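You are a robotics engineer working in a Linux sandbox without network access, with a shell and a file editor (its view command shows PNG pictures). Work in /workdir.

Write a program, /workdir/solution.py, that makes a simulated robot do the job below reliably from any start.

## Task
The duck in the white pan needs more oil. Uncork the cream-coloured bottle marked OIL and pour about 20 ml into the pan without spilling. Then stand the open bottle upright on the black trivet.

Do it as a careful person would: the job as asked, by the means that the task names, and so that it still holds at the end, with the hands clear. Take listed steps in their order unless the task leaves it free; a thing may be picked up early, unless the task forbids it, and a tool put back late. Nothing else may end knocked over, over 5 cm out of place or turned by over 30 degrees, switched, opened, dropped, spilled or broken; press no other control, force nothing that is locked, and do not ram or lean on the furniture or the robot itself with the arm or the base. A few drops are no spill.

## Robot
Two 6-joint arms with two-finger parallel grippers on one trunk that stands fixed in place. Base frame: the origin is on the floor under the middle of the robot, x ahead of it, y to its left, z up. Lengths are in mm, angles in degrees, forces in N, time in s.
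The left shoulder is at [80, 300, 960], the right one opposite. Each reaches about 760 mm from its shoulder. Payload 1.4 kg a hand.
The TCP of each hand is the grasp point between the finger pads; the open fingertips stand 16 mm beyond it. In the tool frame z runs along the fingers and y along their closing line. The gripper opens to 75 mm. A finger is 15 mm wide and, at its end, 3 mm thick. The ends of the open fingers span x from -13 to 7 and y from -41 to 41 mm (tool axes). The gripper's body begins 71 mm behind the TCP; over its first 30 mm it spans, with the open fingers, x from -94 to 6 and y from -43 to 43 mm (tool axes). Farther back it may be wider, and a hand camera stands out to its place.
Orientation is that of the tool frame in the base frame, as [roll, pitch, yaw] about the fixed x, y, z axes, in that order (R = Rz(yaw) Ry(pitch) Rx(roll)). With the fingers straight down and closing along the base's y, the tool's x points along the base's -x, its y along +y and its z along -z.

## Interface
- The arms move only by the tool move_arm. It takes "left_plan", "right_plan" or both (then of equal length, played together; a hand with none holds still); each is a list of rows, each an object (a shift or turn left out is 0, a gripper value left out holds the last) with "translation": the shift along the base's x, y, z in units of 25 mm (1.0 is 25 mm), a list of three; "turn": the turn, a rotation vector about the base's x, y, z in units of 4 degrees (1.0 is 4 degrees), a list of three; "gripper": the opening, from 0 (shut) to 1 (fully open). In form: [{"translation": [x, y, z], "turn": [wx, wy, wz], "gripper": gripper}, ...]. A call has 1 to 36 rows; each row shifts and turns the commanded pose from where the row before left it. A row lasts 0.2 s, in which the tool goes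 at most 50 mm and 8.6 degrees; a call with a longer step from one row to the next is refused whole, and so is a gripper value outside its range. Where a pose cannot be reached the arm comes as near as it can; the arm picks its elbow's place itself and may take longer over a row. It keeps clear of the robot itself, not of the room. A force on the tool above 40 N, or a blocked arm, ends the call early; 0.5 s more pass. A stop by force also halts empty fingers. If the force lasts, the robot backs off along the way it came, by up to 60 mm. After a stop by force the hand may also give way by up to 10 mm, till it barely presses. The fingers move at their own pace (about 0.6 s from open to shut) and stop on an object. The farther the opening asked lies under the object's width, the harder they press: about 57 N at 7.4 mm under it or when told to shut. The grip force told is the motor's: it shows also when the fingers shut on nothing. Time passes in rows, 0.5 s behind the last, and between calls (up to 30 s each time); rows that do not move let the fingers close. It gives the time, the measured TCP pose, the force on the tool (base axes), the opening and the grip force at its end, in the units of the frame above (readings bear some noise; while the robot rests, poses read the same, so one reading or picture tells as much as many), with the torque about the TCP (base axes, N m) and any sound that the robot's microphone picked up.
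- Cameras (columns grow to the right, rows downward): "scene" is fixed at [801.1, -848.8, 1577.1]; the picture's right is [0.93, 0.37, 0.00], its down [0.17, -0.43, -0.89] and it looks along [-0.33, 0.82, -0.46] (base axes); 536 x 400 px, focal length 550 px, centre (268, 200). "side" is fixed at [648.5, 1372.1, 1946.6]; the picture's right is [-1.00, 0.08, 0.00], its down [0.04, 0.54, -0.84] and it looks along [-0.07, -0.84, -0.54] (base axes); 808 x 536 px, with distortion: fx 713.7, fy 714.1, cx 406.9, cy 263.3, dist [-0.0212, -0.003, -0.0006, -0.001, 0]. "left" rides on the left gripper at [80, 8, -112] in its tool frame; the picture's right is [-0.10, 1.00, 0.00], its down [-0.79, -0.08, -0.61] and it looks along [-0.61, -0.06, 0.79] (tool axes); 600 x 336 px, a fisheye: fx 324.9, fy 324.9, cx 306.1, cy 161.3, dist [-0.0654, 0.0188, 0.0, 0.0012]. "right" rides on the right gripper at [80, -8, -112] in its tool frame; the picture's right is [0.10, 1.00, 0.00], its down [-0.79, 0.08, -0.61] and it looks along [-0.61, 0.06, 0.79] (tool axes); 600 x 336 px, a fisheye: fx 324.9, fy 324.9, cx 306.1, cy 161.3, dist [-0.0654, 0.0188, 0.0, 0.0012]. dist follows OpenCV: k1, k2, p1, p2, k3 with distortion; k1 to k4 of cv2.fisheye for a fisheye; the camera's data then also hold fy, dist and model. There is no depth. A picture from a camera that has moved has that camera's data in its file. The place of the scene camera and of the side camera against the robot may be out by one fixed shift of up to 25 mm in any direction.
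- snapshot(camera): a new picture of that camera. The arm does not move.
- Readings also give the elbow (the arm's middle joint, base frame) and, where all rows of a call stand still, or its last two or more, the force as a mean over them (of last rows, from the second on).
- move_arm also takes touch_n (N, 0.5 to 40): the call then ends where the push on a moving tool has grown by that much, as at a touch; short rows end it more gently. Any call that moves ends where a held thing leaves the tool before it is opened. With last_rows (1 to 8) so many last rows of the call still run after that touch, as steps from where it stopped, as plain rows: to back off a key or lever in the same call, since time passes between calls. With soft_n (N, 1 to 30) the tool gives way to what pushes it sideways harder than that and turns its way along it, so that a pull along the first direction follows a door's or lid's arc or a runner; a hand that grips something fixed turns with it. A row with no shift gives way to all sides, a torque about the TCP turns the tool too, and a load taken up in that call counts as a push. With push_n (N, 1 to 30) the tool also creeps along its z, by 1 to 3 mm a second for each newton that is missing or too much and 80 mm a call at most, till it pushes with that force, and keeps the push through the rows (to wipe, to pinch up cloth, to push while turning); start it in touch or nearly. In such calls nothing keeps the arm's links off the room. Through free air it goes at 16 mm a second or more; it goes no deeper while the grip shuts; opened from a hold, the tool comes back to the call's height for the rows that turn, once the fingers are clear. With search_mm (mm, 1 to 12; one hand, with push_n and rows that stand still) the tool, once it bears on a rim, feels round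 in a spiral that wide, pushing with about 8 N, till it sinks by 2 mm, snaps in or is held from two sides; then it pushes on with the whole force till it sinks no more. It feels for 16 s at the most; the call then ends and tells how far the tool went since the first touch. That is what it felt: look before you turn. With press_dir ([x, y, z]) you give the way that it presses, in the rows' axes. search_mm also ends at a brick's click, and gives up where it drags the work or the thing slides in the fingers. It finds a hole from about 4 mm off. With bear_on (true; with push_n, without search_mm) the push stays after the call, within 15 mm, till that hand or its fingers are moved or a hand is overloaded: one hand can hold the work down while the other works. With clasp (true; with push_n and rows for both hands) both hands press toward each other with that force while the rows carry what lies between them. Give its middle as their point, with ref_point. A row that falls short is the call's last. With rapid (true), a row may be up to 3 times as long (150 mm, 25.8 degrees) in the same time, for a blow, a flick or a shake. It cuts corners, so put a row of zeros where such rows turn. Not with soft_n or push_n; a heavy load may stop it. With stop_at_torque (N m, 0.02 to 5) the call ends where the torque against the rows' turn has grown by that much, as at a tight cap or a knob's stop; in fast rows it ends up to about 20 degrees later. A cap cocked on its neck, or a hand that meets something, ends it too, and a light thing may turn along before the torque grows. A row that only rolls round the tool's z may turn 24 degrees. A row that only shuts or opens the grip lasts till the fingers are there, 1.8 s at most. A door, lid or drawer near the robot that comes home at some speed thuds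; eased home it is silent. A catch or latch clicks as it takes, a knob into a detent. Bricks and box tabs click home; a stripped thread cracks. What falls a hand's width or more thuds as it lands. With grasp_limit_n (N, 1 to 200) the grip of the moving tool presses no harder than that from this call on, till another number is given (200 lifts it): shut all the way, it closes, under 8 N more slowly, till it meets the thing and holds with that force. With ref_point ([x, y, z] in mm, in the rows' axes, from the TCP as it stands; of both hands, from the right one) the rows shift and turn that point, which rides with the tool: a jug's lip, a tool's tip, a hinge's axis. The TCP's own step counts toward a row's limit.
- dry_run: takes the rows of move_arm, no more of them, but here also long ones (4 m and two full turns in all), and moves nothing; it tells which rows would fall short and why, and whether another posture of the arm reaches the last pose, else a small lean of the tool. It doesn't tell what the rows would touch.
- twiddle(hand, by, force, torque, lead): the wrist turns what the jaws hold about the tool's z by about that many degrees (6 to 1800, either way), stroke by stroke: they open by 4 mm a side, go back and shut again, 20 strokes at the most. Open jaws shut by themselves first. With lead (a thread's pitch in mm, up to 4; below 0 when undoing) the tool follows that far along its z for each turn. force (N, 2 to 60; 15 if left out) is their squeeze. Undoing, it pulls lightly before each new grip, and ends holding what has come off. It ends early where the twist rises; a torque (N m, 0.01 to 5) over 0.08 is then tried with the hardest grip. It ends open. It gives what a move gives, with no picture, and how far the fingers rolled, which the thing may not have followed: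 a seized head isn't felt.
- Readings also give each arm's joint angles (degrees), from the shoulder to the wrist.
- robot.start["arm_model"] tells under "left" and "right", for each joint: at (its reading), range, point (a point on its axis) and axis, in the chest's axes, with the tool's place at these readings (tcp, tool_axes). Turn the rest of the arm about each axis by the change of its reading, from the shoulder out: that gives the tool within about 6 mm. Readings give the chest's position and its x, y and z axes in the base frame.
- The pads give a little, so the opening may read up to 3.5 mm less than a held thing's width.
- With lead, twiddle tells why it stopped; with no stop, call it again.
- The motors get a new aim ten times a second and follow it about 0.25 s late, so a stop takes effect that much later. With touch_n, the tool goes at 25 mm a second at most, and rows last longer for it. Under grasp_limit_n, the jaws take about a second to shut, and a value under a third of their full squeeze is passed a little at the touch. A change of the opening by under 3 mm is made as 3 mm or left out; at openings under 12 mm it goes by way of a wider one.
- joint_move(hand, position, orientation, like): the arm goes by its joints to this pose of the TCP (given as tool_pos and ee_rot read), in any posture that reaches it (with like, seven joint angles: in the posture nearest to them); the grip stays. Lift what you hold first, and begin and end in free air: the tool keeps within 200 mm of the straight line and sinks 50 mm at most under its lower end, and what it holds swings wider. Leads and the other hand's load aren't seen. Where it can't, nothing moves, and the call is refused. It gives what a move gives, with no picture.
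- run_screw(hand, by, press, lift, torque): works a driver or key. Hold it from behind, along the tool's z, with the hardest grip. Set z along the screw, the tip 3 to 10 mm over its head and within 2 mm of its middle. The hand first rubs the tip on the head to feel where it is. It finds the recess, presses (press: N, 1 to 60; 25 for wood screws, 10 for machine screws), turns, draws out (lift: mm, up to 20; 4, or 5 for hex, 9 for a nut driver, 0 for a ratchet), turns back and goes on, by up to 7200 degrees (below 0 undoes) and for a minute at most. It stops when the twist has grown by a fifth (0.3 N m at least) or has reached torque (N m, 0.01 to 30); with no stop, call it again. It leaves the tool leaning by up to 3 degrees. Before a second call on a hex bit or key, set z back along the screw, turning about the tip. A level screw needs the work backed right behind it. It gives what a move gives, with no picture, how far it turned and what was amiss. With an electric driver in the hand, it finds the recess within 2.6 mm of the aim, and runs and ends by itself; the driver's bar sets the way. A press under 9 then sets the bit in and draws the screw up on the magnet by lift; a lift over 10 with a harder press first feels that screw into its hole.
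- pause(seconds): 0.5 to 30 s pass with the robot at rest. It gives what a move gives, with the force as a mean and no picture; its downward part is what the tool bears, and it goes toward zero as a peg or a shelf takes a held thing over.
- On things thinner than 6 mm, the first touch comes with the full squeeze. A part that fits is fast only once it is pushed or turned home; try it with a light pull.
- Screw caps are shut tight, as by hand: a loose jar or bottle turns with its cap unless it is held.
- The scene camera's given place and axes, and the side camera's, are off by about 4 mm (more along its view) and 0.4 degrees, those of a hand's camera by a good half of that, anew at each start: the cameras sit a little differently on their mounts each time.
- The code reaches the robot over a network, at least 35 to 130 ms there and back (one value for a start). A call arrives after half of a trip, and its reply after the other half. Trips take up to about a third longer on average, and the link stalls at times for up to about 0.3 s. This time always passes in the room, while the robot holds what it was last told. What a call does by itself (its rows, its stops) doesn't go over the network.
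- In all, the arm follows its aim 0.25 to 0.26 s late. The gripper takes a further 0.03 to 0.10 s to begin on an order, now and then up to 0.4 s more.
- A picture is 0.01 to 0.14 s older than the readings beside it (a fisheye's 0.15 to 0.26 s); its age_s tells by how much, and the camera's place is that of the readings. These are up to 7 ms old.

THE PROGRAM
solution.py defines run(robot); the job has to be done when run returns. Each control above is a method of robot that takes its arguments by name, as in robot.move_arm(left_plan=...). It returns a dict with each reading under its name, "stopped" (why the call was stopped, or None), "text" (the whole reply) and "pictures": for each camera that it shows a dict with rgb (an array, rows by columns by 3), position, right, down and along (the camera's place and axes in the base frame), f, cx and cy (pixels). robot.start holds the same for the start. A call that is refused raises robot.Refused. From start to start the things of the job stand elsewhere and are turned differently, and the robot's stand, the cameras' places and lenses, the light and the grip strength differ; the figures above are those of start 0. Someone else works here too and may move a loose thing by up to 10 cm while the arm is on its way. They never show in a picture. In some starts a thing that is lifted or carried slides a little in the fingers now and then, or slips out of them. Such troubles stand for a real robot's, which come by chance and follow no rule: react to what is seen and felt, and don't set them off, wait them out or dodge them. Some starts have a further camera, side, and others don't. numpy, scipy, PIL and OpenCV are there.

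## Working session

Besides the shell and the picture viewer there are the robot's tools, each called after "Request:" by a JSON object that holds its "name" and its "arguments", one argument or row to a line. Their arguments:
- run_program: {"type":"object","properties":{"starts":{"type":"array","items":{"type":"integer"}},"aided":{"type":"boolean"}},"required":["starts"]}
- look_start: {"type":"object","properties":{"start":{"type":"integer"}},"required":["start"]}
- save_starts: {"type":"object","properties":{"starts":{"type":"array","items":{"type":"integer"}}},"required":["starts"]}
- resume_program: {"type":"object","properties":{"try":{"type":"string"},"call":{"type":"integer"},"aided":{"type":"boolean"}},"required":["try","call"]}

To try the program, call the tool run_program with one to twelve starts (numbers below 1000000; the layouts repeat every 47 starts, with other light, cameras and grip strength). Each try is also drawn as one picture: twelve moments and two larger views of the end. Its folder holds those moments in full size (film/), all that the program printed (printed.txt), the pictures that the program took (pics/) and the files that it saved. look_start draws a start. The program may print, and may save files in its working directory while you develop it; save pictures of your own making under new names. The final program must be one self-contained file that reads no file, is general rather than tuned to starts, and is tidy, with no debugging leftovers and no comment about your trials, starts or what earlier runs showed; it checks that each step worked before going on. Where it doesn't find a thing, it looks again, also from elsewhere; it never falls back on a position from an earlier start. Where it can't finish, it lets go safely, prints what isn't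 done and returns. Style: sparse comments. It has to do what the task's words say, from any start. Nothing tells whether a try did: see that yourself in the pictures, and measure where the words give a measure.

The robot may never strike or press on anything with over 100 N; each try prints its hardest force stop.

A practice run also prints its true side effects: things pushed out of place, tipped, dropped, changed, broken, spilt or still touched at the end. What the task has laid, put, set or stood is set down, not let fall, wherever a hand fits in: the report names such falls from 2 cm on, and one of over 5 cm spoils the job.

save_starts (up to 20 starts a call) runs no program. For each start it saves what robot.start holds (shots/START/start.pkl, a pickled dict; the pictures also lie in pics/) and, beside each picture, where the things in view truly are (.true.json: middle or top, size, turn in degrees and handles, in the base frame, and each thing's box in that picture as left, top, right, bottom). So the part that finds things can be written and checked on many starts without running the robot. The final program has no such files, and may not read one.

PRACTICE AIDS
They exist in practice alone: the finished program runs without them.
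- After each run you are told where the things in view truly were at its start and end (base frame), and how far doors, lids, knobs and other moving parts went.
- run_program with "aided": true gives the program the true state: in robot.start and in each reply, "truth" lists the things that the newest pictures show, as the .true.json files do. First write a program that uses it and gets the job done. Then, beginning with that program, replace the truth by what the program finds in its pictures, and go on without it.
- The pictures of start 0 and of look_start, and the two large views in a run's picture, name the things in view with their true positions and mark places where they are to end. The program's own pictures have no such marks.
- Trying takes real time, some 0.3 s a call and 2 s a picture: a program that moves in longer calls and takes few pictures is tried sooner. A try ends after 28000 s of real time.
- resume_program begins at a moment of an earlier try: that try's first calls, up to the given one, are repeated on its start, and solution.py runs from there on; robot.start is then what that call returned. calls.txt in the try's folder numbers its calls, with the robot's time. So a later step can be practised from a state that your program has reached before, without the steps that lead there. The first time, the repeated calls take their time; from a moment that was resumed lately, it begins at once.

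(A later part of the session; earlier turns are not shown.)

```bash
cd /workdir && cat parts/4_job.py
```

```text
# ---------------------------------------------------------------- the job

class Job:
    """The right hand holds the bottle; the left draws the cork and lends its camera."""

    def __init__(self, robot):
        self.arms = Arms(robot)
        self.cameras = [name for name in robot.start["pictures"] if name not in self.arms.chain]
        self.trivet = self.pan = None
        self.held = None  # the bottle's pose in the right hand
        self.cork = None  # the corked bottle's pose in the left hand
        self.stance = None  # the bottle's pose as the right arm read it while it stood on the counter
        self.skew = 0.0  # how much farther the right hand is rolled than it reads
        self.open = self.poured = False

    def vantage(self, hand, place, back, height=1110):
        """A pose from which the hand's camera looks down on a place."""
        chain = self.arms.chain[hand]
        outward = 1 if hand == "right" else -1
        headings = bearing(place - chain.shoulder) + outward * np.array([0, 15, 30, 45])
        poses = [(place * [1, 1, 0] - back * level(heading) + height * UP, hand_axes(heading, pitch))
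                 for pitch in (58, 54, 50, 44) for heading in headings]
        return next((pose for pose in poses if chain.margin(pose) > 9), poses[-4])

    def survey(self):
        """Note where the fixed cameras see the trivet and the pan; gives the places where they see the bottle."""
        views = [self.arms.look(name) for name in self.cameras]
        trivets = [place for score, place in map(find_trivet, views) if score > 0.6]
        pans = [place for score, place in map(find_pan, views) if score > 0.7]
        self.trivet = np.mean(trivets, 0) if trivets else self.trivet
        self.pan = np.mean(pans, 0) if pans else self.pan
        return [pose[0] for score, pose in sorted(map(search_bottle, views), key=lambda found: -found[0]) if score > 0.3]

    def home_in(self, hand, bottle, aim, measure, tolerance):
        """Move to aim(bottle) and look, till the hand is where it should be; gives the bottle as last seen."""
        for attempt in range(4):
            self.arms.go(0.6, True, **{hand: aim(bottle)})
            score, bottle = measure(self.arms.look(hand), bottle)
            if score < 0.4:
                break
            if np.linalg.norm(aim(bottle)[0] - self.arms.pose(hand)[0]) < tolerance + 1.5 * attempt:
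                return bottle
        return None

    # ------------------------------------------------------------ taking and setting down the bottle

    def find_bottle(self):
        arms = self.arms
        elsewhere = [(np.array([470, y, 0]), 1160) for y in (-150, 50, -350)]
        for place, height in [(place, 1110) for place in self.survey()] + elsewhere:
            for _ in range(3):
                arms.swing(right=self.vantage("right", place, 150, height))
                score, bottle = search_bottle(arms.look("right"))
                if score < 0.4:
                    break
                if apart(bottle[0], place) < 50 and height == 1110:
                    return bottle
                place, height = bottle[0], 1110
        raise Trouble("the bottle was not found")

    def take_bottle(self):
        for _ in range(5):
            place, axes = self.find_bottle()
            yaw = bearing(axes[:, 0])
            bottle = place, rotation(yaw * UP)
            if self.grasp(bottle, max(yaw + np.arange(0, 360, 90), key=lambda heading: self.ease(bottle, heading))):
                return
        raise Trouble("the bottle could not be taken")

    def ease(self, bottle, heading):
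        chain = self.arms.chain["right"]
        if level(heading) @ unit(bottle[0] - chain.shoulder) < 0.3:
            return -100
        over_trivet = self.trivet is not None and apart(bottle[0] - 130 * level(heading), self.trivet) < TRIVET_RADIUS + 35
        return chain.margin(*(approach(bottle, heading, stage) for stage in (OVER, BEFORE, NEAR, GRIP))) - 20 * over_trivet

    def sight(self, view, guess):
        return measure_open(view, guess) if self.open else measure_corked(view, guess, 50, (0, 90), 4)

    def grasp(self, bottle, heading):
        arms = self.arms
        arms.go(right=approach(bottle, heading, OVER))
        if self.sight(arms.look("right"), bottle)[0] < 0.4:
            return False
        seen = self.home_in("right", bottle, lambda seen: approach(seen, heading, BEFORE), self.sight, 15)
        if seen is None:
            arms.go(0.6, right=approach(bottle, heading, OVER))
            return False
        arms.go(0.6, True, right=approach(seen, heading, NEAR))
        return self.pick_up(seen, heading)

    def pick_up(self, bottle, heading):
        """With the open hand at the standing bottle: grip and lift it, or else withdraw."""
        arms = self.arms
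        seen = self.home_in("right", bottle, lambda seen: approach(seen, heading, GRIP),
                            lambda view, guess: measure_close(view, BOTTLE, guess), 4)
        if seen and 39 < arms.grip("right", 0) < 52:
            self.held = inverse(hold(*GRIP, 90 * (arms.gap("right") > 45.7)))
            self.check_hold()
            self.stance = self.bottle()
            self.skew = np.degrees((UP - self.stance[1][:, 2]) @ arms.pose("right")[1][:, 1])
            with suppress(Stopped):
                arms.play({"right": arms.strain("right", UP)}, [0, BOTTLE_WEIGHT])
                arms.shift(0.5, right=(90 * UP, np.zeros(3)))
                if self.holding():
                    return True
            self.lower_bottle()
            self.held = None
        arms.grip("right", 75)
        self.withdraw(seen or bottle, heading)
        return False

    def withdraw(self, bottle, heading):
        for stage in (NEAR, BEFORE, OVER):
            place, axes = approach(bottle, heading, stage)
            self.arms.go(0.6, right=(np.r_[place[:2], max(place[2], self.arms.pose("right")[0][2])], axes))

    def holding(self, width=37):
        """Whether the right hand has the bottle by its body, or by any part over the given width."""
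        return self.held is not None and self.arms.gap("right") > width

    def check_hold(self):
        """See how the bottle sits in the hand."""
        if not self.holding(15):
            raise Trouble("the bottle has slipped out of the hand")
        if not self.holding():
            self.held = compose(self.held, ((inverse(self.held)[0][2] - NECK_HEIGHT) * UP, np.eye(3)))
        score, held = measure_held(self.arms.look("right"), self.held)
        if score > 0.35:
            self.held = held

    def held_well(self, slide):
        """Whether it has slid no more than this, and the oil will miss the lower finger and be seen."""
        self.check_hold()
        x, _, z = self.held[0] + LIP_HEIGHT * self.held[1][:, 2]
        return inverse(self.held)[0][2] < GRIP[1] + slide and 0.93 * z - x > 40 and 80 - x < 1.6 * (z + 112)

    def secure(self, slide=11):
        """Take the bottle, or grip it anew if it sits badly."""
        if not self.holding(15):
            self.arms.grip("right", 75)
            self.take_bottle()
        elif not self.held_well(slide):
            bottle, heading = self.stand_on_counter()
            if not self.pick_up(bottle, heading):
                self.take_again(bottle, heading)

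    def take_again(self, bottle, heading):
        if not any(self.grasp(bottle, heading) for _ in range(4)):
            raise Trouble("the bottle could not be gripped anew")

    def bottle(self):
        return compose(self.arms.pose("right"), self.held)

    def over(self, foot, height):
        """The hand's pose with the bottle truly upright, this high over a place."""
        turn = bearing(foot - self.arms.chain["right"].shoulder) - bearing(self.stance[1] @ self.held[1][2])
        sag = self.stance[0][2] - COUNTER_Z
        return compose((foot + (sag + height) * UP, rotation(turn * UP) @ self.stance[1]), inverse(self.held))

    def lower_bottle(self):
        if self.holding(15):
            with suppress(Stopped):
                self.arms.lower("right", 130)

    def release_bottle(self):
        """Let go of the bottle that stands; gives its pose and the hand's heading."""
        arms = self.arms
        arms.play({"right": arms.strain("right", -UP)}, [0, 0.4 * BOTTLE_WEIGHT])
        bottle, self.held = self.bottle(), None
        arms.grip("right", 75)
        return bottle, bearing(arms.pose("right")[1][:, 2])

    def stand_on_counter(self):
        foot = np.r_[self.stance[0][:2], COUNTER_Z]
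        if self.trivet is not None:
            foot[1] = min(foot[1], self.trivet[1] - 2 * TRIVET_RADIUS)
        self.arms.go(0.8, right=self.over(foot, 110))
        with suppress(Stopped):
            self.arms.go(0.6, True, right=self.over(foot, 25))
        self.lower_bottle()
        return self.release_bottle()

    # ------------------------------------------------------------ the cork

    def uncork(self):
        arms = self.arms
        low = {hand: arms.pose(hand) for hand in arms.chain if arms.pose(hand)[0][2] < 1000}
        if low:
            arms.go(**{hand: (place * [1, 1, 0] + 1030 * UP, axes) for hand, (place, axes) in low.items()})
        station = np.array([400.0, -90, 1178]), rotation(29 * level(235))  # where both arms pull with little friction
        for deeper in (0, 2, 4, 2, 7, 4):
            self.secure()
            with suppress(Stopped):
                arms.go(1, True, right=compose(station, hold(GRIP[0], GRIP[1] - CORK_HEIGHT, GRIP[2], 94)))
            if not self.holding():
                continue
            self.open = self.pinch(deeper) and self.pull()
            if self.open:
                return self.put_cork_down()
            self.release_cork()
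        raise Trouble("the cork could not be drawn")

    def pinch(self, deeper):
        """Take hold of the cork, with the left hand squarely opposite the right."""
        arms, bottle = self.arms, self.bottle()
        opposite = bearing(self.held[1][2]) + 180

        def aim(back):
            return lambda bottle: compose(bottle, hold(PINCH[0] - deeper + back, PINCH[1] + back / 8 - deeper / 2, PINCH[2], opposite))

        arms.swing(left=aim(150)(bottle))
        bottle = self.home_in("left", bottle, aim(80), lambda view, guess: measure_corked(view, guess, 60), 12)
        bottle = bottle and self.home_in("left", bottle, aim(25), lambda view, guess: measure_close(view, CORKED, guess), 5)
        if not bottle:
            return False
        arms.go(0.5, True, left=aim(0)(bottle))
        self.cork = compose(inverse(arms.pose("left")), bottle)
        return 20 < arms.grip("left", 0) < 30

    def pull(self):
        """Tug the hands apart, harder each time, in such a way that the soft wrists stay as they are."""
        arms, slack, taut = self.arms, 4, False
        axis = compose(arms.pose("left"), self.cork)[1][:, 2]
        start = {hand: arms.pose(hand)[0] for hand in arms.chain}
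        strains = {"left": arms.strain("left", axis), "right": arms.strain("right", -self.bottle()[1][:, 2])}
        # Both hands also rise with the pull, so that the bottle's recoil stays clear of the counter.
        paths = {hand: lambda n, strain=strain: (strain(n)[0] + n * UP, strain(n)[1]) for hand, strain in strains.items()}
        for force in range(10, 47, 2):
            rise = np.linspace(slack, force, np.clip(force // 4, 5, 7))
            try:
                if not taut:
                    arms.play(paths, [0, slack / 2, slack])
                arms.play(paths, np.r_[rise, force, rise[::-1]], rapid=force > 34)
                taut = True
            except Stopped:
                taut = False
            left, right = (arms.pose(hand)[0] - start[hand] for hand in ("left", "right"))
            gripping = arms.gap("left") > 18 and self.holding()
            if "pop" in arms.reading["text"] or gripping and (left - right) @ axis > 30:
                return True
            if not gripping:
                break
            if not taut:
                arms.shift(0.5, **dict.fromkeys(start, (-(left + right) / 2, np.zeros(3))))
        if taut:
            arms.play(paths, [slack, slack / 2, 0])
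        return False

    def release_cork(self):
        self.cork = None
        self.arms.grip("left", 75)
        self.arms.shift(0.6, left=(40 * UP - 80 * self.arms.pose("left")[1][:, 2], np.zeros(3)))

    def put_cork_down(self):
        """Stand the cork on a bare spot of the counter, left of the trivet."""
        arms = self.arms
        if self.holding():
            arms.go(0.7, right=(np.array([430.0, -190, 1085]), hand_axes(40, GRIP[2])))
        with suppress(Stopped):
            anchor = self.stance[0] * [1, 1, 0] + [0, 200, TRIVET_Z] if self.trivet is None else self.trivet
            arms.swing(left=self.vantage("left", anchor + [20, 170, 0], 180))
            view = arms.look("left")
            score, seen = find_trivet(view)
            if score > 0.6:
                anchor = self.trivet = seen
            spots = [anchor + [x, y, COUNTER_Z - TRIVET_Z] for y in (200, 240, 280) for x in (10, 40, 70)]
            spot = min(spots, key=lambda spot: max(clutter(view, spot), 0.03))
            spot[2] = max(COUNTER_Z, spot[2])
            axes = hand_axes(bearing(spot - arms.chain["left"].shoulder), PINCH[2] + 2)
            arms.go(left=(spot + 120 * UP, axes))
            arms.go(0.5, True, left=(spot + 68 * UP, axes))
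            if arms.gap("left") > 18:
                arms.lower("left", 110)
        if arms.gap("left") < 18:
            print("The cork has slipped out of the hand.")
        self.cork = None
        arms.grip("left", 60)
        arms.shift(0.5, left=(80 * UP - 30 * arms.pose("left")[1][:, 2], np.zeros(3)))
        arms.grip("left", 75)

    # ------------------------------------------------------------ pouring

    def find_pan(self):
        pans = [place for score, place in (find_pan(self.arms.look(name)) for name in self.cameras) if score > 0.55]
        if pans and (self.pan is None or min(apart(place, self.pan) for place in pans) > 30):
            self.pan = np.mean(pans, 0)
        if self.pan is None:
            raise Trouble("the pan was not found")

    def over_pan(self, tilt, height=25):
        """The hand's pose with the bottle this high over the rim and its lip, once level, over the pan's near half."""
        depth = 25 * np.sin(np.radians(tilt)) + self.held[0][0] * np.cos(np.radians(tilt))
        z = PAN_RIM_Z + height + depth + self.stance[0][2] - COUNTER_Z
        shoulder = self.arms.chain["right"].shoulder * [1, 1, 0]
        reach = min(apart(self.pan, shoulder) - 45, 720 - 0.45 * max(z - 1035, 0))
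        heading = bearing(self.pan - shoulder) - np.degrees((LIP_HEIGHT + 15 - self.held[0][0]) / reach)
        return shoulder + reach * level(heading) + z * UP, hand_axes(heading, GRIP[2], self.skew - tilt)

    def tilt(self):
        return lean(self.bottle()[1][:, 2]) + self.skew

    def roll(self, angle):
        axis = self.arms.pose("right")[1][:, 2]
        self.arms.play({"right": lambda s: (np.zeros(3), rotation(-s * axis))}, [0, angle, angle])

    def watch(self):
        views = []
        for _ in range(5):
            views.append(self.arms.look("right"))
            time.sleep(0.05)
        return flicker(views, self.bottle())

    def pour(self):
        self.find_trivet()
        for slide in (11, 11, 19, 19):
            with suppress(Stopped):
                self.secure(slide)
                self.tip_over_pan(slide)
            if self.poured:
                return
        raise Trouble("the bottle could not be held steady over the pan")

    def tip_over_pan(self, slide):
        arms = self.arms
        self.find_pan()
        arms.go(0.8, right=self.over_pan(0, 50))
        if not self.held_well(slide):
            return
        self.find_pan()
        arms.go(0.6, True, right=self.over_pan(0, 35))
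        try:
            arms.follow({"right": lambda s: self.over_pan(FIRST_TILT * s, 35 - 10 * s)}, 0.6, 1)
            arms.go(0.5, True, right=self.over_pan(FIRST_TILT))
            if self.held_well(slide):
                self.dose()
        finally:
            top = self.tilt()
            arms.follow({"right": lambda s: self.over_pan(top * (1 - s), 25 + 25 * s)}, 1, 0)

    def dose(self):
        """Tip the bottle little by little till oil shows, then to the angle beyond the first drops that lets out the dose."""
        arms, tilts, stirs = self.arms, [self.tilt()], [0.0]
        while self.tilt() < 105:
            stir, quiet = self.watch(), max(2.2, np.median(stirs))
            tilts.append(self.tilt())
            if np.median(stir) > 4 * quiet:
                dripping = np.cumprod(ramp(np.array(stirs[:-4:-1]) / quiet, 1.5, 2.2))
                full = tilts[-1] - dripping @ np.diff(tilts)[:-4:-1] + DOSE_TILT * arms.gap("right")
                self.roll(full - self.tilt())
                begun = arms.reading["t"]
                if full - self.tilt() > 0.2:
                    self.roll(full - self.tilt())
                if np.median(self.watch()) > 3 * quiet:
                    self.poured = True
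                    arms.wait(0.5)
                    arms.wait(max(0.5, begun + DOSE_TIME - arms.reading["t"]))
                    return
            stirs.append(np.mean(stir))
            self.roll(0.5)
        raise Trouble("no oil came")

    # ------------------------------------------------------------ the trivet

    def find_trivet(self):
        """Look at the trivet with the left hand's camera, going elsewhere if it is not in view."""
        arms = self.arms
        known = [] if self.trivet is None else [self.trivet]
        for place in known + [np.array([450, y, 0]) for y in (150, 0, 300)]:
            for _ in range(2):
                pose = self.vantage("left", place + [0, 50, 0], 180)
                if np.linalg.norm(arms.pose("left")[0] - pose[0]) > 40:
                    arms.swing(left=pose)
                score, seen = find_trivet(arms.look("left"))
                if score < 0.6:
                    break
                if apart(seen, place) < 60:
                    self.trivet = seen
                    return
                place = seen
        raise Trouble("the trivet was not found")

    def miss(self, bottle, camera="left"):
        """The level way from the bottle's foot to the trivet's middle, and the bottle, each if the camera sees it."""
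        view = self.arms.look(camera)
        found, trivet = find_trivet(view)
        score, seen = measure_open(view, bottle)
        seen = seen if score > 0.3 else None
        return (trivet - (seen or bottle)[0]) * [1, 1, 0] if found > 0.5 else None, seen

    def land(self):
        """Bring the bottle down on the trivet; gives whether it may be let go."""
        arms = self.arms
        foot = np.r_[self.trivet[:2], TRIVET_Z]
        arms.go(right=self.over(foot, 100))
        self.check_hold()
        for _ in range(3):
            with suppress(Stopped):
                arms.go(0.6, True, right=self.over(foot, 25))
            if not self.holding():
                self.lower_bottle()
                return True
            miss, _ = self.miss(self.bottle())
            if miss is None or np.linalg.norm(miss) > 80:
                break
            if np.linalg.norm(miss) < 30:
                self.lower_bottle()
                miss, _ = self.miss(self.bottle())
                if miss is None or np.linalg.norm(miss) < 50 or not self.holding():
                    return True
                break
            foot = foot + miss
        arms.go(0.6, right=self.over(foot, 100))
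        arms.go(right=self.over(foot - [0, 220, 0], 100))
        return False

    def stand_on_trivet(self):
        for _ in range(4):
            self.check_hold()
            self.find_trivet()
            try:
                if not self.land():
                    continue
            except Stopped:
                continue
            bottle, heading = self.release_bottle()
            self.withdraw(bottle, heading)
            sights = [self.miss(bottle, camera) for camera in self.arms.chain]
            misses = [np.linalg.norm(miss) for miss, seen in sights if miss is not None and seen]
            if not misses:
                raise Trouble("the bottle is not seen standing on the trivet")
            if min(misses) < TRIVET_RADIUS - 30:
                return
            self.take_again(bottle, heading)
        raise Trouble("the bottle could not be brought onto the trivet")

    def let_go(self):
        """Set down whatever the hands still hold."""
        if self.cork is not None:
            (self.put_cork_down if self.open else self.release_cork)()
        if self.holding(15):
            self.check_hold()
            self.withdraw(*self.stand_on_counter())


def run(robot):
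    job = Job(robot)
    steps = [("uncork the bottle", job.uncork), ("pour the oil", job.pour),
             ("stand the bottle on the trivet", job.stand_on_trivet)]
    try:
        while steps:
            steps[0][1]()
            steps.pop(0)
    except (Trouble, robot.Refused) as trouble:
        print("Not done: %s (%s)." % (", ".join(name for name, _ in steps), trouble))
        try:
            job.let_go()
        except (Trouble, robot.Refused) as trouble:
            print("The hands could not be emptied (%s)." % trouble)
```

```bash
cd /workdir && cat parts/2_vision.py; cat dev/trace.py
```

```text
# ---------------------------------------------------------------- pictures

def ramp(x, low, high):
    return np.clip((x - low) / (high - low), 0, 1)


def sample(image, pixels):
    flat = pixels.reshape(-1, pixels.shape[-2], 2).astype(np.float32)
    values = cv2.remap(image, flat, None, cv2.INTER_LINEAR, borderMode=cv2.BORDER_REPLICATE)
    return values.reshape(pixels.shape[:-1] + image.shape[2:])


class View:
    """A picture with its camera; for a hand's camera also the hand's pose and opening."""

    def __init__(self, picture, hand=None, gap=None):
        self.rgb = np.asarray(picture["rgb"], np.float32)[..., :3]
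        self.eye = np.array(picture["position"], float)
        self.axes = Rotation.from_matrix([picture[key] for key in ("right", "down", "along")]).as_matrix()
        self.focal = np.array([picture["f"], picture.get("fy", picture["f"])])
        self.middle = np.array([picture["cx"], picture["cy"]])
        self.dist = picture.get("dist", [0.0] * 5)
        self.fisheye = picture.get("model") == "fisheye"
        self.hand, self.gap = hand, gap

    def project(self, points):
        x, y, z = np.moveaxis((points - self.eye) @ self.axes.T, -1, 0)
        k = self.dist
        if self.fisheye:
            r = np.hypot(x, y) + 1e-9
            angle = np.arctan2(r, z)
            gain = angle * np.polyval([k[3], k[2], k[1], k[0], 1], angle ** 2) / r
        else:
            z = np.maximum(z, 1e-3)
            r2 = np.minimum((x * x + y * y) / z ** 2, 1.5)
            gain = np.polyval([k[4], k[1], k[0], 1], r2) / z
        return np.stack([x * gain, y * gain], -1) * self.focal + self.middle

    def sees(self, points):
        """Which points lie in the picture and not behind the camera's own gripper."""
        u, v = np.moveaxis(self.project(points), -1, 0)
        seen = (u > 2) & (v > 2) & (u < self.rgb.shape[1] - 3) & (v < self.rgb.shape[0] - 3)
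        if self.hand is not None:
            eye, ray = (self.eye - self.hand[0]) @ self.hand[1], (points - self.eye) @ self.hand[1]
            length = np.linalg.norm(ray, axis=-1)
            for reach in range(78, 190, 6):
                x, y, z = np.moveaxis(eye + ray * (reach / length)[..., None], -1, 0)
                out = np.abs(y) - self.gap / 2
                finger = (z < 18) & (x > 0.93 * z - 30) & (out > 0) & (out < 9 - 0.25 * z)
                body = (z < -66) & (np.abs(y) < 55)
                seen &= ~((finger | body) & (x < 10) & (reach < length))
        return seen

    @cached_property
    def colour(self):
        """Log brightness, red-green and yellow-blue, scaled so that faint changes of hue count."""
        r, g, b = np.moveaxis(np.log(self.rgb + 30), -1, 0)
        return np.dstack([gaussian_filter((r + g + b) / 3, 0.7),
                          gaussian_filter(2.5 * (r - g), 1.0), gaussian_filter(2.0 * ((r + g) / 2 - b), 1.0)])

    @cached_property
    def tensor(self):
        dv, du = np.gradient(self.colour, axis=(0, 1))
        return np.dstack([(du * du).sum(-1), (dv * dv).sum(-1), (du * dv).sum(-1)])

    def edge(self, pixels, normals):
        """The strength of edges across the normals, less that of edges along them."""
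        uu, vv, uv = np.moveaxis(sample(self.tensor, pixels), -1, 0)
        nu, nv = np.moveaxis(normals, -1, 0)
        return np.sqrt(np.maximum((uu - vv) * (nu * nu - nv * nv) + 4 * uv * nu * nv - 0.4 * (uu + vv), 0))

    @cached_property
    def woodiness(self):
        r, g, b = np.moveaxis(gaussian_filter(self.rgb, (0.6, 0.6, 0)), -1, 0)
        hue = (g - b) / np.maximum(r - b, 1)
        return ramp((r - b) / (r + 10), 0.15, 0.45) * ramp(hue, 0.18, 0.33) * ramp(hue, 0.8, 0.65)


# The inner and the outer edge of a finger as its camera sees them (tool axes, y from the pad).
FINGER = {-1: [(-4.4, 0, 14), (-12.6, 0, 6), (-25.8, 0, -13), (-38.3, 0, -33)],
          1: [(6, 3.6, 10), (6, 7.9, -13), (6, 14.4, -28), (6, 21.8, -46), (6, 25, -55)]}


def mount_error(view):
    """How far a hand's camera sits from its given place (tool axes), judged by the outline of the dark fingers."""
    edges = np.vstack([np.linspace((*a, outward), (*b, outward), 8)
                       for outward, line in FINGER.items() for a, b in zip(line, line[1:])]) + [0, view.gap / 2, 0, 0]
    edges = np.vstack([edges, edges * [1, -1, 1, -1]])
    best = np.zeros(3)
    for step, count in ((1.6, 8), (0.4, 5)):
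        shifts = best + step * np.array(list(product(range(-count, count + 1), repeat=3)))
        points = edges[:, :3] - shifts[:, None]
        outside, inside = (sample(view.colour[..., 0], view.project(view.hand[0] + (points + side * edges[:, 3:] * [0, 1, 0]) @ view.hand[1].T))
                           for side in (step, -step))
        score = np.tanh(2 * (outside - inside)).mean(-1)
        best = shifts[score.argmax()]
    return best if score.max() > 0.3 else np.zeros(3)


# ---------------------------------------------------------------- the bottle and its cork

def surface(profile, aspect=1.0, power=2.0):
    """Points and normals of a body whose superelliptic section follows a (radius, height) profile."""
    profile = np.array(profile, float)
    rings = np.vstack([np.linspace(a, b, int(np.linalg.norm(b - a) / 3) + 1, endpoint=False)
                       for a, b in zip(profile, profile[1:])] + [profile[-1]])
    angles = np.linspace(0, 2 * np.pi, 48, endpoint=False)
    section = np.column_stack([np.cos(angles), np.sin(angles), 0 * angles])
    section = section / (np.abs(section) ** power).sum(1, keepdims=True) ** (1 / power) * [1, aspect, 0]
    points = rings[:, :1, None] * section + rings[:, 1:, None] * UP
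    return points, unit(np.cross(np.roll(points, -1, 1) - np.roll(points, 1, 1), np.gradient(points, axis=0)))


PROFILE = [(20, 0), (22.5, 0.3), (24, 1.5), (24.5, 4), (24.5, 106), (23.7, 112), (20.8, 118), (11.3, 131),
           (11.2, 146), (12.5, 148), (12.5, 151), (12, 151.8), (10.5, 152)]
BOTTLE = [surface(PROFILE, 43 / 49, 5.4)]
SHOULDER = [surface([(24.5, 95)] + PROFILE[4:], 43 / 49, 5.4)]
CORKED = [surface(PROFILE[:-2], 43 / 49, 5.4),
          surface([(11, 153.9), (12.2, 154), (12.7, 155), (13.5, 166), (12.9, 168), (11.5, 169), (9, 169.2)])]


def outline(shapes, pose, view):
    """The visible points of the shapes' silhouette, their pixels and the normals in the picture."""
    eye, found = (view.eye - pose[0]) @ pose[1], []
    for points, normals in shapes:
        both = np.concatenate([points, normals], -1)
        facing = ((points - eye) * normals).sum(-1)
        for a, b, fa, fb in ((both, np.roll(both, 1, 1), facing, np.roll(facing, 1, 1)),
                             (both[1:], both[:-1], facing[1:], facing[:-1])):
            cut = fa * fb < 0
            found.append(a[cut] + (b[cut] - a[cut]) * (fa[cut] / (fa[cut] - fb[cut]))[:, None])
    found = np.vstack(found)
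    points, normals = pose[0] + found[:, :3] @ pose[1].T, found[:, 3:] @ pose[1].T
    seen = view.sees(points)
    points, normals = points[seen], normals[seen]
    pixels = view.project(points)
    cell = 1.5 * view.focal[0] / np.linalg.norm(pose[0] + 100 * pose[1][:, 2] - view.eye)
    _, kept = np.unique((pixels // cell) @ [1, 4096], return_index=True)
    return points[kept], pixels[kept], unit(view.project(points[kept] + normals[kept]) - pixels[kept])


def support(shapes, pose, view):
    """How well the picture's edges bear out the silhouette, from 0 to 1."""
    _, pixels, normals = outline(shapes, pose, view)
    if len(pixels) < 20:
        return 0.0
    before, on, beyond = view.edge(pixels + np.array([-1.5, 0, 1.5])[:, None, None] * normals, normals)
    return float(np.mean(on / (0.015 + np.maximum(on, np.maximum(before, beyond))) * ramp(on / (1e-6 + np.maximum(before, beyond)), 0.6, 1.3)))


def fit(shapes, pose, view, spread, widths=(4, 3, 2, 1.5, 1, 1), prior=None):
    """Draw the silhouette onto the edges. spread: how far shift (mm) and turn (degrees) may be off the prior."""
    prior = prior or pose
    stiffness = 4 / np.square(spread)
    for width in widths:
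        points, pixels, normals = outline(shapes, pose, view)
        if len(pixels) < 20:
            break
        offsets = np.linspace(-2.5, 2.5, 21) * max(width, 1.2)
        strength = view.edge(pixels[:, None] + offsets[:, None] * normals[:, None], normals[:, None])
        near = np.exp(-0.5 * (offsets / (1.5 * width)) ** 2)
        likely = strength ** 2 * (strength / (0.01 + maximum_filter(strength, (1, 7)))) ** 2 / (strength + 0.03) ** 1.5 * near
        total = likely.sum(1) + 1e-9
        wanted = likely @ offsets / total
        weight = total / (total + 0.1) / (1 + (wanted / width) ** 2)
        pivot = pose[0] + 100 * pose[1][:, 2]
        motions = [axis + 0 * points for axis in pose[1].T] + [np.radians(np.cross(axis, points - pivot)) for axis in pose[1].T]
        jacobian = ((view.project(points + np.array(motions)) - pixels) * normals).sum(-1)
        off = np.r_[(prior[0] + 100 * prior[1][:, 2] - pivot) @ pose[1], rotvec(pose[1].T @ prior[1])]
        step = np.linalg.solve((jacobian * weight) @ jacobian.T + np.diag(stiffness),
                               jacobian @ (weight * wanted) + stiffness * off)
        axes = pose[1] @ rotation(step[3:])
        pose = pivot + pose[1] @ step[:3] - 100 * axes[:, 2], axes
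    return pose


def cork_candidates(view, places, count):
    """The places of a grid at which the picture shows a cork-sized spot of wood."""
    pixels = view.project(places)
    scale = view.focal[0] / np.linalg.norm(places - view.eye, axis=-1)[..., None]
    sums = cv2.integral(view.woodiness, sdepth=cv2.CV_32F)

    def total(half):
        return sum(du * dv * sample(sums, pixels + 0.5 + half * scale * [du, dv]) for du in (-1, 1) for dv in (-1, 1))

    score = (total(8) / 256 - (total(26) - total(17)) / 1548) / scale[..., 0] ** 2 * view.sees(places)
    peaks = (score == maximum_filter(score, 9)) & (score > max(0.15, 0.5 * score.max()))
    return places[peaks][np.argsort(-score[peaks])[:count]]


def grid(origin, first, second):
    return origin + first[:, None] + second[None]


def plane(xs, ys, z):
    return grid(z * UP, np.outer(xs, [1, 0, 0]), np.outer(ys, [0, 1, 0]))


def cork_of(pose):
    return pose[0] + CORK_HEIGHT * pose[1][:, 2]


def best_fit(shapes, starts, view, spread):
    """The support and the pose of the best fit from any of the starting poses."""
    def ranked(pairs, widths):
        poses = [(fit(shapes, pose, view, spread, widths, start), start) for pose, start in pairs]
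        return sorted(((support(shapes, pose, view), pose, start) for pose, start in poses), key=lambda r: -r[0])

    rough = ranked([(start, start) for start in starts], (3, 2, 1.5))
    fine = ranked([(pose, start) for _, pose, start in rough[:6]], (2, 1.5, 1, 1, 1))
    return fine[0][:2] if fine else (0.0, None)


def bottle_starts(view, corks, axes, yaws=(0,), ranges=(1,), leans=(0,)):
    for cork, yaw, scale, tip in product(corks, yaws, ranges, leans):
        turned = rotation(tip * view.axes[2]) @ axes @ rotation(yaw * UP)
        yield view.eye + scale * (cork - view.eye) - CORK_HEIGHT * turned[:, 2], turned


def search_bottle(view):
    """Look for the corked bottle all over the front of the counter."""
    corks = cork_candidates(view, plane(np.arange(300, 720, 4), np.arange(-480, 400, 4), COUNTER_Z + CORK_HEIGHT), 4)
    if view.hand is None:
        return best_fit(CORKED, bottle_starts(view, corks, np.eye(3), range(0, 180, 30)), view, [10, 10, 4, 1, 1, 20])
    starts = bottle_starts(view, corks[:2], np.eye(3), range(0, 180, 30), (0.8, 0.9, 1, 1.1, 1.22))
    return best_fit(CORKED, starts, view, [25, 25, 25, 4, 4, 20])


def across(view, reach, step):
    steps = np.arange(-reach, reach + step / 2, step)
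    return grid(0, np.outer(steps, view.axes[0]), np.outer(steps, view.axes[1]))


def snapped(view, shapes, starts, reach, count):
    """The starting poses, shifted across the view to where their silhouettes meet most edges."""
    for place, axes in starts:
        shifts = across(view, reach, 2 * np.linalg.norm(place + 100 * axes[:, 2] - view.eye) / view.focal[0])
        points, _, normals = outline(shapes, (place, axes), view)
        if len(points) > 20:
            strength = view.edge(view.project(points[::3] + shifts[..., None, :]), normals[::3])
            score = (strength / (strength + 0.03)).mean(-1)
            peaks = score == maximum_filter(score, 5)
            yield from ((place + shift, axes) for shift in shifts[peaks][np.argsort(-score[peaks])[:count]])


def measure_corked(view, guess, reach, yaws=(0,), twist=1):
    """Fit the corked bottle within reach of where it is expected; it may lean otherwise than expected."""
    corks = cork_candidates(view, cork_of(guess) + across(view, reach, 2), 2)
    starts = bottle_starts(view, corks, guess[1], yaws, (0.8, 0.87, 0.94, 1, 1.07, 1.15), (-8, -4, 0, 4, 8))
    return best_fit(CORKED, snapped(view, CORKED, starts, 6, 1), view, [25, 25, 25, 3, 3, twist])


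def measure_close(view, shapes, guess):
    """Fit shapes that are nearly where they are expected."""
    starts = bottle_starts(view, [cork_of(guess)], guess[1], (0,), (0.9, 0.95, 1, 1.05, 1.1), (-2, 0, 2))
    return best_fit(shapes, snapped(view, shapes, starts, 14, 2), view, [10, 10, 10, 0.5, 0.5, 0.5])


def measure_open(view, guess):
    starts = bottle_starts(view, [cork_of(guess)], guess[1], (0,), (0.9, 1, 1.1), (-6, 0, 6))
    return best_fit(BOTTLE, snapped(view, BOTTLE, starts, 55, 2), view, [25, 25, 25, 4, 4, 6])


def measure_held(view, guess):
    """The bottle in the hand whose camera took the picture; it may have slid down or swivelled between the pads."""
    fits = []
    for slide, swivel in product(range(0, 29, 7), (0, -6, 6)):
        prior = compose(guess, (-slide * UP, np.eye(3)))
        start = compose((np.zeros(3), rotation([0, swivel, 0])), prior)
        pose = fit(BOTTLE, compose(view.hand, start), view, [4, 4, 6, 3, 3, 2], (3, 2, 1.5, 1.5, 1, 1), compose(view.hand, prior))
        fits.append(((support(BOTTLE, pose, view) + support(SHOULDER, pose, view)) / 2 - 0.002 * slide, pose))
    score, pose = max(fits, key=lambda found: found[0])
    return score, compose(inverse(view.hand), pose)


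# ---------------------------------------------------------------- the trivet and the pan

def find_disc(view, feature, radius, skirt, places):
    """The score (0 to 1) and the middle of the level disc that the feature fills best, among the places."""
    spokes = np.array([level(angle) for angle in range(0, 360, 10)])
    scores = []
    for chunk in np.array_split(places, len(places) // 2000 + 1):
        middle = chunk[:, None]
        hem = np.clip(2 * (unit((view.eye - middle) * [1, 1, 0]) * spokes).sum(-1, keepdims=True), 0, 1) * skirt * UP
        contrast = sum(np.clip(sample(feature, view.project(middle + (1 - band) * radius * spokes))
                               - sample(feature, view.project(middle + (1 + band) * radius * spokes - hem)), -0.5, 1)
                       for band in (0.05, 0.14)) / 2
        seen = view.sees(middle + radius * spokes)
        scores.append((contrast * seen).sum(1) / np.maximum(seen.sum(1), 0.6 * len(spokes)))
    scores = np.concatenate(scores)
    weights = np.maximum(scores - scores.max() + 0.03, 0) * (np.linalg.norm(places - places[scores.argmax()], axis=1) < 40)
    return scores.max(), weights @ places / weights.sum()


def find_round(view, feature, radius, skirt, region):
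    """A hand's camera is placed less surely, so there the distance is judged by the size."""
    places = region.reshape(-1, 3)
    scales = [1] if view.hand is None else [0.8, 0.9, 1, 1.12, 1.25]
    score, middle = find_disc(view, feature, radius, skirt, np.vstack([view.eye + s * (places - view.eye) for s in scales]))
    steps = np.arange(-15, 16, 3.0)
    places = (middle + plane(steps, steps, 0)).reshape(-1, 3)
    scales = [1] if view.hand is None else np.linspace(0.9, 1.1, 11)
    return find_disc(view, feature, radius, skirt, np.vstack([view.eye + s * (places - view.eye) for s in scales]))


def find_trivet(view):
    darkness = -gaussian_filter(view.colour[..., 0], 0.7) / 0.8
    return find_round(view, darkness, TRIVET_RADIUS, 14, plane(np.arange(330, 660, 10), np.arange(-400, 500, 10), TRIVET_Z))


def find_pan(view):
    r, g, b = np.moveaxis(gaussian_filter(view.rgb, (1, 1, 0)), -1, 0)
    creaminess = (np.minimum(r, g) - b) / (np.maximum(r, g) + 60) / 0.1
    return find_round(view, creaminess, PAN_RADIUS, 0, plane(np.arange(600, 1000, 12), np.arange(-450, 300, 12), PAN_RIM_Z))


def clutter(view, spot):
    """How much edge the counter shows round a spot."""
    steps = np.arange(-50, 51, 2.0)
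    points = (spot + plane(steps, steps, 0)).reshape(-1, 3)
    points = points[view.sees(points)]
    if len(points) < 0.4 * len(steps) ** 2:
        return np.inf
    return np.sqrt(np.percentile(sample(view.tensor, view.project(points))[:, :2].sum(-1), 99))


# ---------------------------------------------------------------- the oil

def change(first, second):
    """How far each pixel's yellowness lies outside that of its neighbours in the other picture, exposure aside."""
    dark, bright = sorted((cv2.GaussianBlur(rgb, (0, 0), 0.7) for rgb in (first, second)), key=np.mean)
    levels = [np.percentile(rgb[::3, ::3], np.linspace(0, 100, 41), axis=(0, 1)) for rgb in (dark, bright)]
    dark = np.dstack([np.interp(dark[..., c], levels[0][:, c], levels[1][:, c]) for c in range(3)])
    pair, kernel = [rgb @ [0.5, 0.5, -1] for rgb in (dark, bright)], np.ones((3, 3), np.uint8)
    outside = [np.maximum(a - cv2.dilate(b, kernel), cv2.erode(b, kernel) - a) for a, b in (pair, pair[::-1])]
    return cv2.blur(np.maximum(np.maximum(*outside), 0), (3, 3))


def fall_region(view, bottle):
    """The pixels in which oil from the lip may fall and land."""
    axis, times = bottle[1][:, 2], np.linspace(0.01, 0.15, 40)[:, None]
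    lip = bottle[0] + LIP_HEIGHT * axis - 9 * UP
    falls = np.array([lip + speed * times * axis - 4905 * times ** 2 * UP for speed in (0, 80, 160, 240)])
    puddle = np.array([lip - 106 * UP + 45 * level(angle) for angle in range(0, 360, 30)])
    mask = np.zeros(view.rgb.shape[:2], np.uint8)
    cv2.polylines(mask, list(np.round(view.project(falls)).astype(np.int32)), False, 1, 25)
    cv2.fillPoly(mask, [np.round(view.project(puddle)).astype(np.int32)], 1)
    return mask > 0


def flicker(views, bottle):
    """How much stirs under the lip from each picture, taken at rest, to the next."""
    region = fall_region(views[0], bottle)
    return [change(a.rgb, b.rgb)[region].max() for a, b in zip(views, views[1:])]




# ---- development only
import pickle, functools
np.set_printoptions(precision=1,suppress=True,linewidth=220)
DATA={}; STATE={'t':0,'truth':[]}
def LOG(*a):
    with open('log.txt','a') as f: print('%6.1f'%STATE['t'],*a,file=f)
def thing(T,name):
    L=[t for t in T or [] if t['name']==name and 'centre' in t]
    return L[0] if L else None
def brief(x):
    if isinstance(x,View): return 'view%d'%x.n
    if isinstance(x,tuple) and len(x)==2 and getattr(x[1],'shape',0)==(3,3): return '<%s z%s h%.0f>'%(x[0],(x[1][:,2]*57.3)[:2],bearing(x[1][:,0]))
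    if isinstance(x,(tuple,list)): return '('+' '.join(brief(y) for y in x[:4])+')'
    if isinstance(x,(float,np.floating)): return '%.3f'%x
    if callable(x): return ''
    return str(x) if np.size(x)<7 else '..'
class Spy:
    def __init__(s,r): s.r=r; s.start=r.start; s.Refused=r.Refused
    def __getattr__(s,k):
        def f(**kw):
            x=getattr(s.r,k)(**kw); STATE['t']=x.get('t',STATE['t']); STATE['last']=x
            if x.get('truth'): STATE['truth']=x['truth']
            if k!='snapshot':
                extra=[l for l in x['text'].split('\n') if l and not l.startswith(('t:','left_','right_','chest','left joints','right joints','stops so far'))]
                if extra or x['stopped']: LOG('   !',x['stopped'],extra)
            return x
        return f
_look=Arms.look
def look(self,camera):
    v=_look(self,camera); v.n=len(DATA); x=STATE['last']
    DATA[v.n]=dict(pic=x['pictures'][camera],hand=v.hand,gap=v.gap,truth=x.get('truth'),camera=camera,t=STATE['t'],calls=[])
    return v
Arms.look=look
def wrap_vision(name):
    f=globals()[name]
    def g(view,*a,**k):
        r=f(view,*a,**k); DATA[view.n]['calls'].append((name,[x for x in a if not isinstance(x,list) or len(x)>2],r))
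        tr=thing(DATA[view.n]['truth'],{'find_trivet':'trivet','find_pan':'shallow casserole pan'}.get(name,'oil bottle'))
        LOG('  see',name,view.n,DATA[view.n]['camera'],brief(r),'' if not tr or name=='clutter' else 'true %s %s %s'%(tr['centre'],tr['yaw'],tr['tilt']))
        return r
    globals()[name]=g
for n in ('search_bottle','measure_corked','measure_close','measure_open','measure_held','find_trivet','find_pan','clutter'): wrap_vision(n)
_play=Arms.play
def play(self,paths,marks,**k):
    try: _play(self,paths,marks,**k)
    finally:
        for h in paths:
            p,R=self.pose(h); LOG('    ',h,'%d/%.0f'%(len(marks)-1,max(marks)),p,'head %.0f pitch %.1f'%(bearing(R[:,2]),-np.degrees(np.arcsin(R[2,2]))),'gap',self.gap(h),'F',self.reading[h+'_contact_force'],'q',self.joints(h).round())
Arms.play=play
def wrap_job(cls,name):
    f=getattr(cls,name)
    def g(self,*a,**k):
        LOG('>',name,*map(brief,a)); r=f(self,*a,**k); LOG('<',name,brief(r)); return r
    setattr(cls,name,g)
for n,f in list(vars(Job).items()):
    if callable(f) and not isinstance(f,staticmethod) and n not in ('__init__','vantage','ease','bottle','tilt','over','holding','over_pan','watch','roll'): wrap_job(Job,n)
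for n in ('grip','lower'): wrap_job(Arms,n)
_flicker=flicker
def flicker(views,bottle):
    reg=fall_region(views[0],bottle); tr=thing(DATA[views[-1].n]['truth'],'oil bottle')
    LOG('  flicker',views[0].n,'t','','tilt %.1f'%lean(bottle[1][:,2]),[int(change(a.rgb,b.rgb)[reg].max()) for a,b in zip(views,views[1:])],'' if not tr else 'true %s %s read %s'%(tr['centre'],tr['tilt'],bottle[0]+76*bottle[1][:,2]))
    for v in views: DATA[v.n]['pic']=dict(DATA[v.n]['pic'],rgb=cv2.imencode('.png',np.asarray(DATA[v.n]['pic']['rgb'])[:,:,2::-1])[1]); DATA[v.n]['bottle']=bottle; DATA[v.n]['first']=views[0].n
    return _flicker(views,bottle)
_run=run
def run(robot):
    try: _run(Spy(robot))
    finally: pickle.dump(DATA,open('data.pkl','wb'))
```

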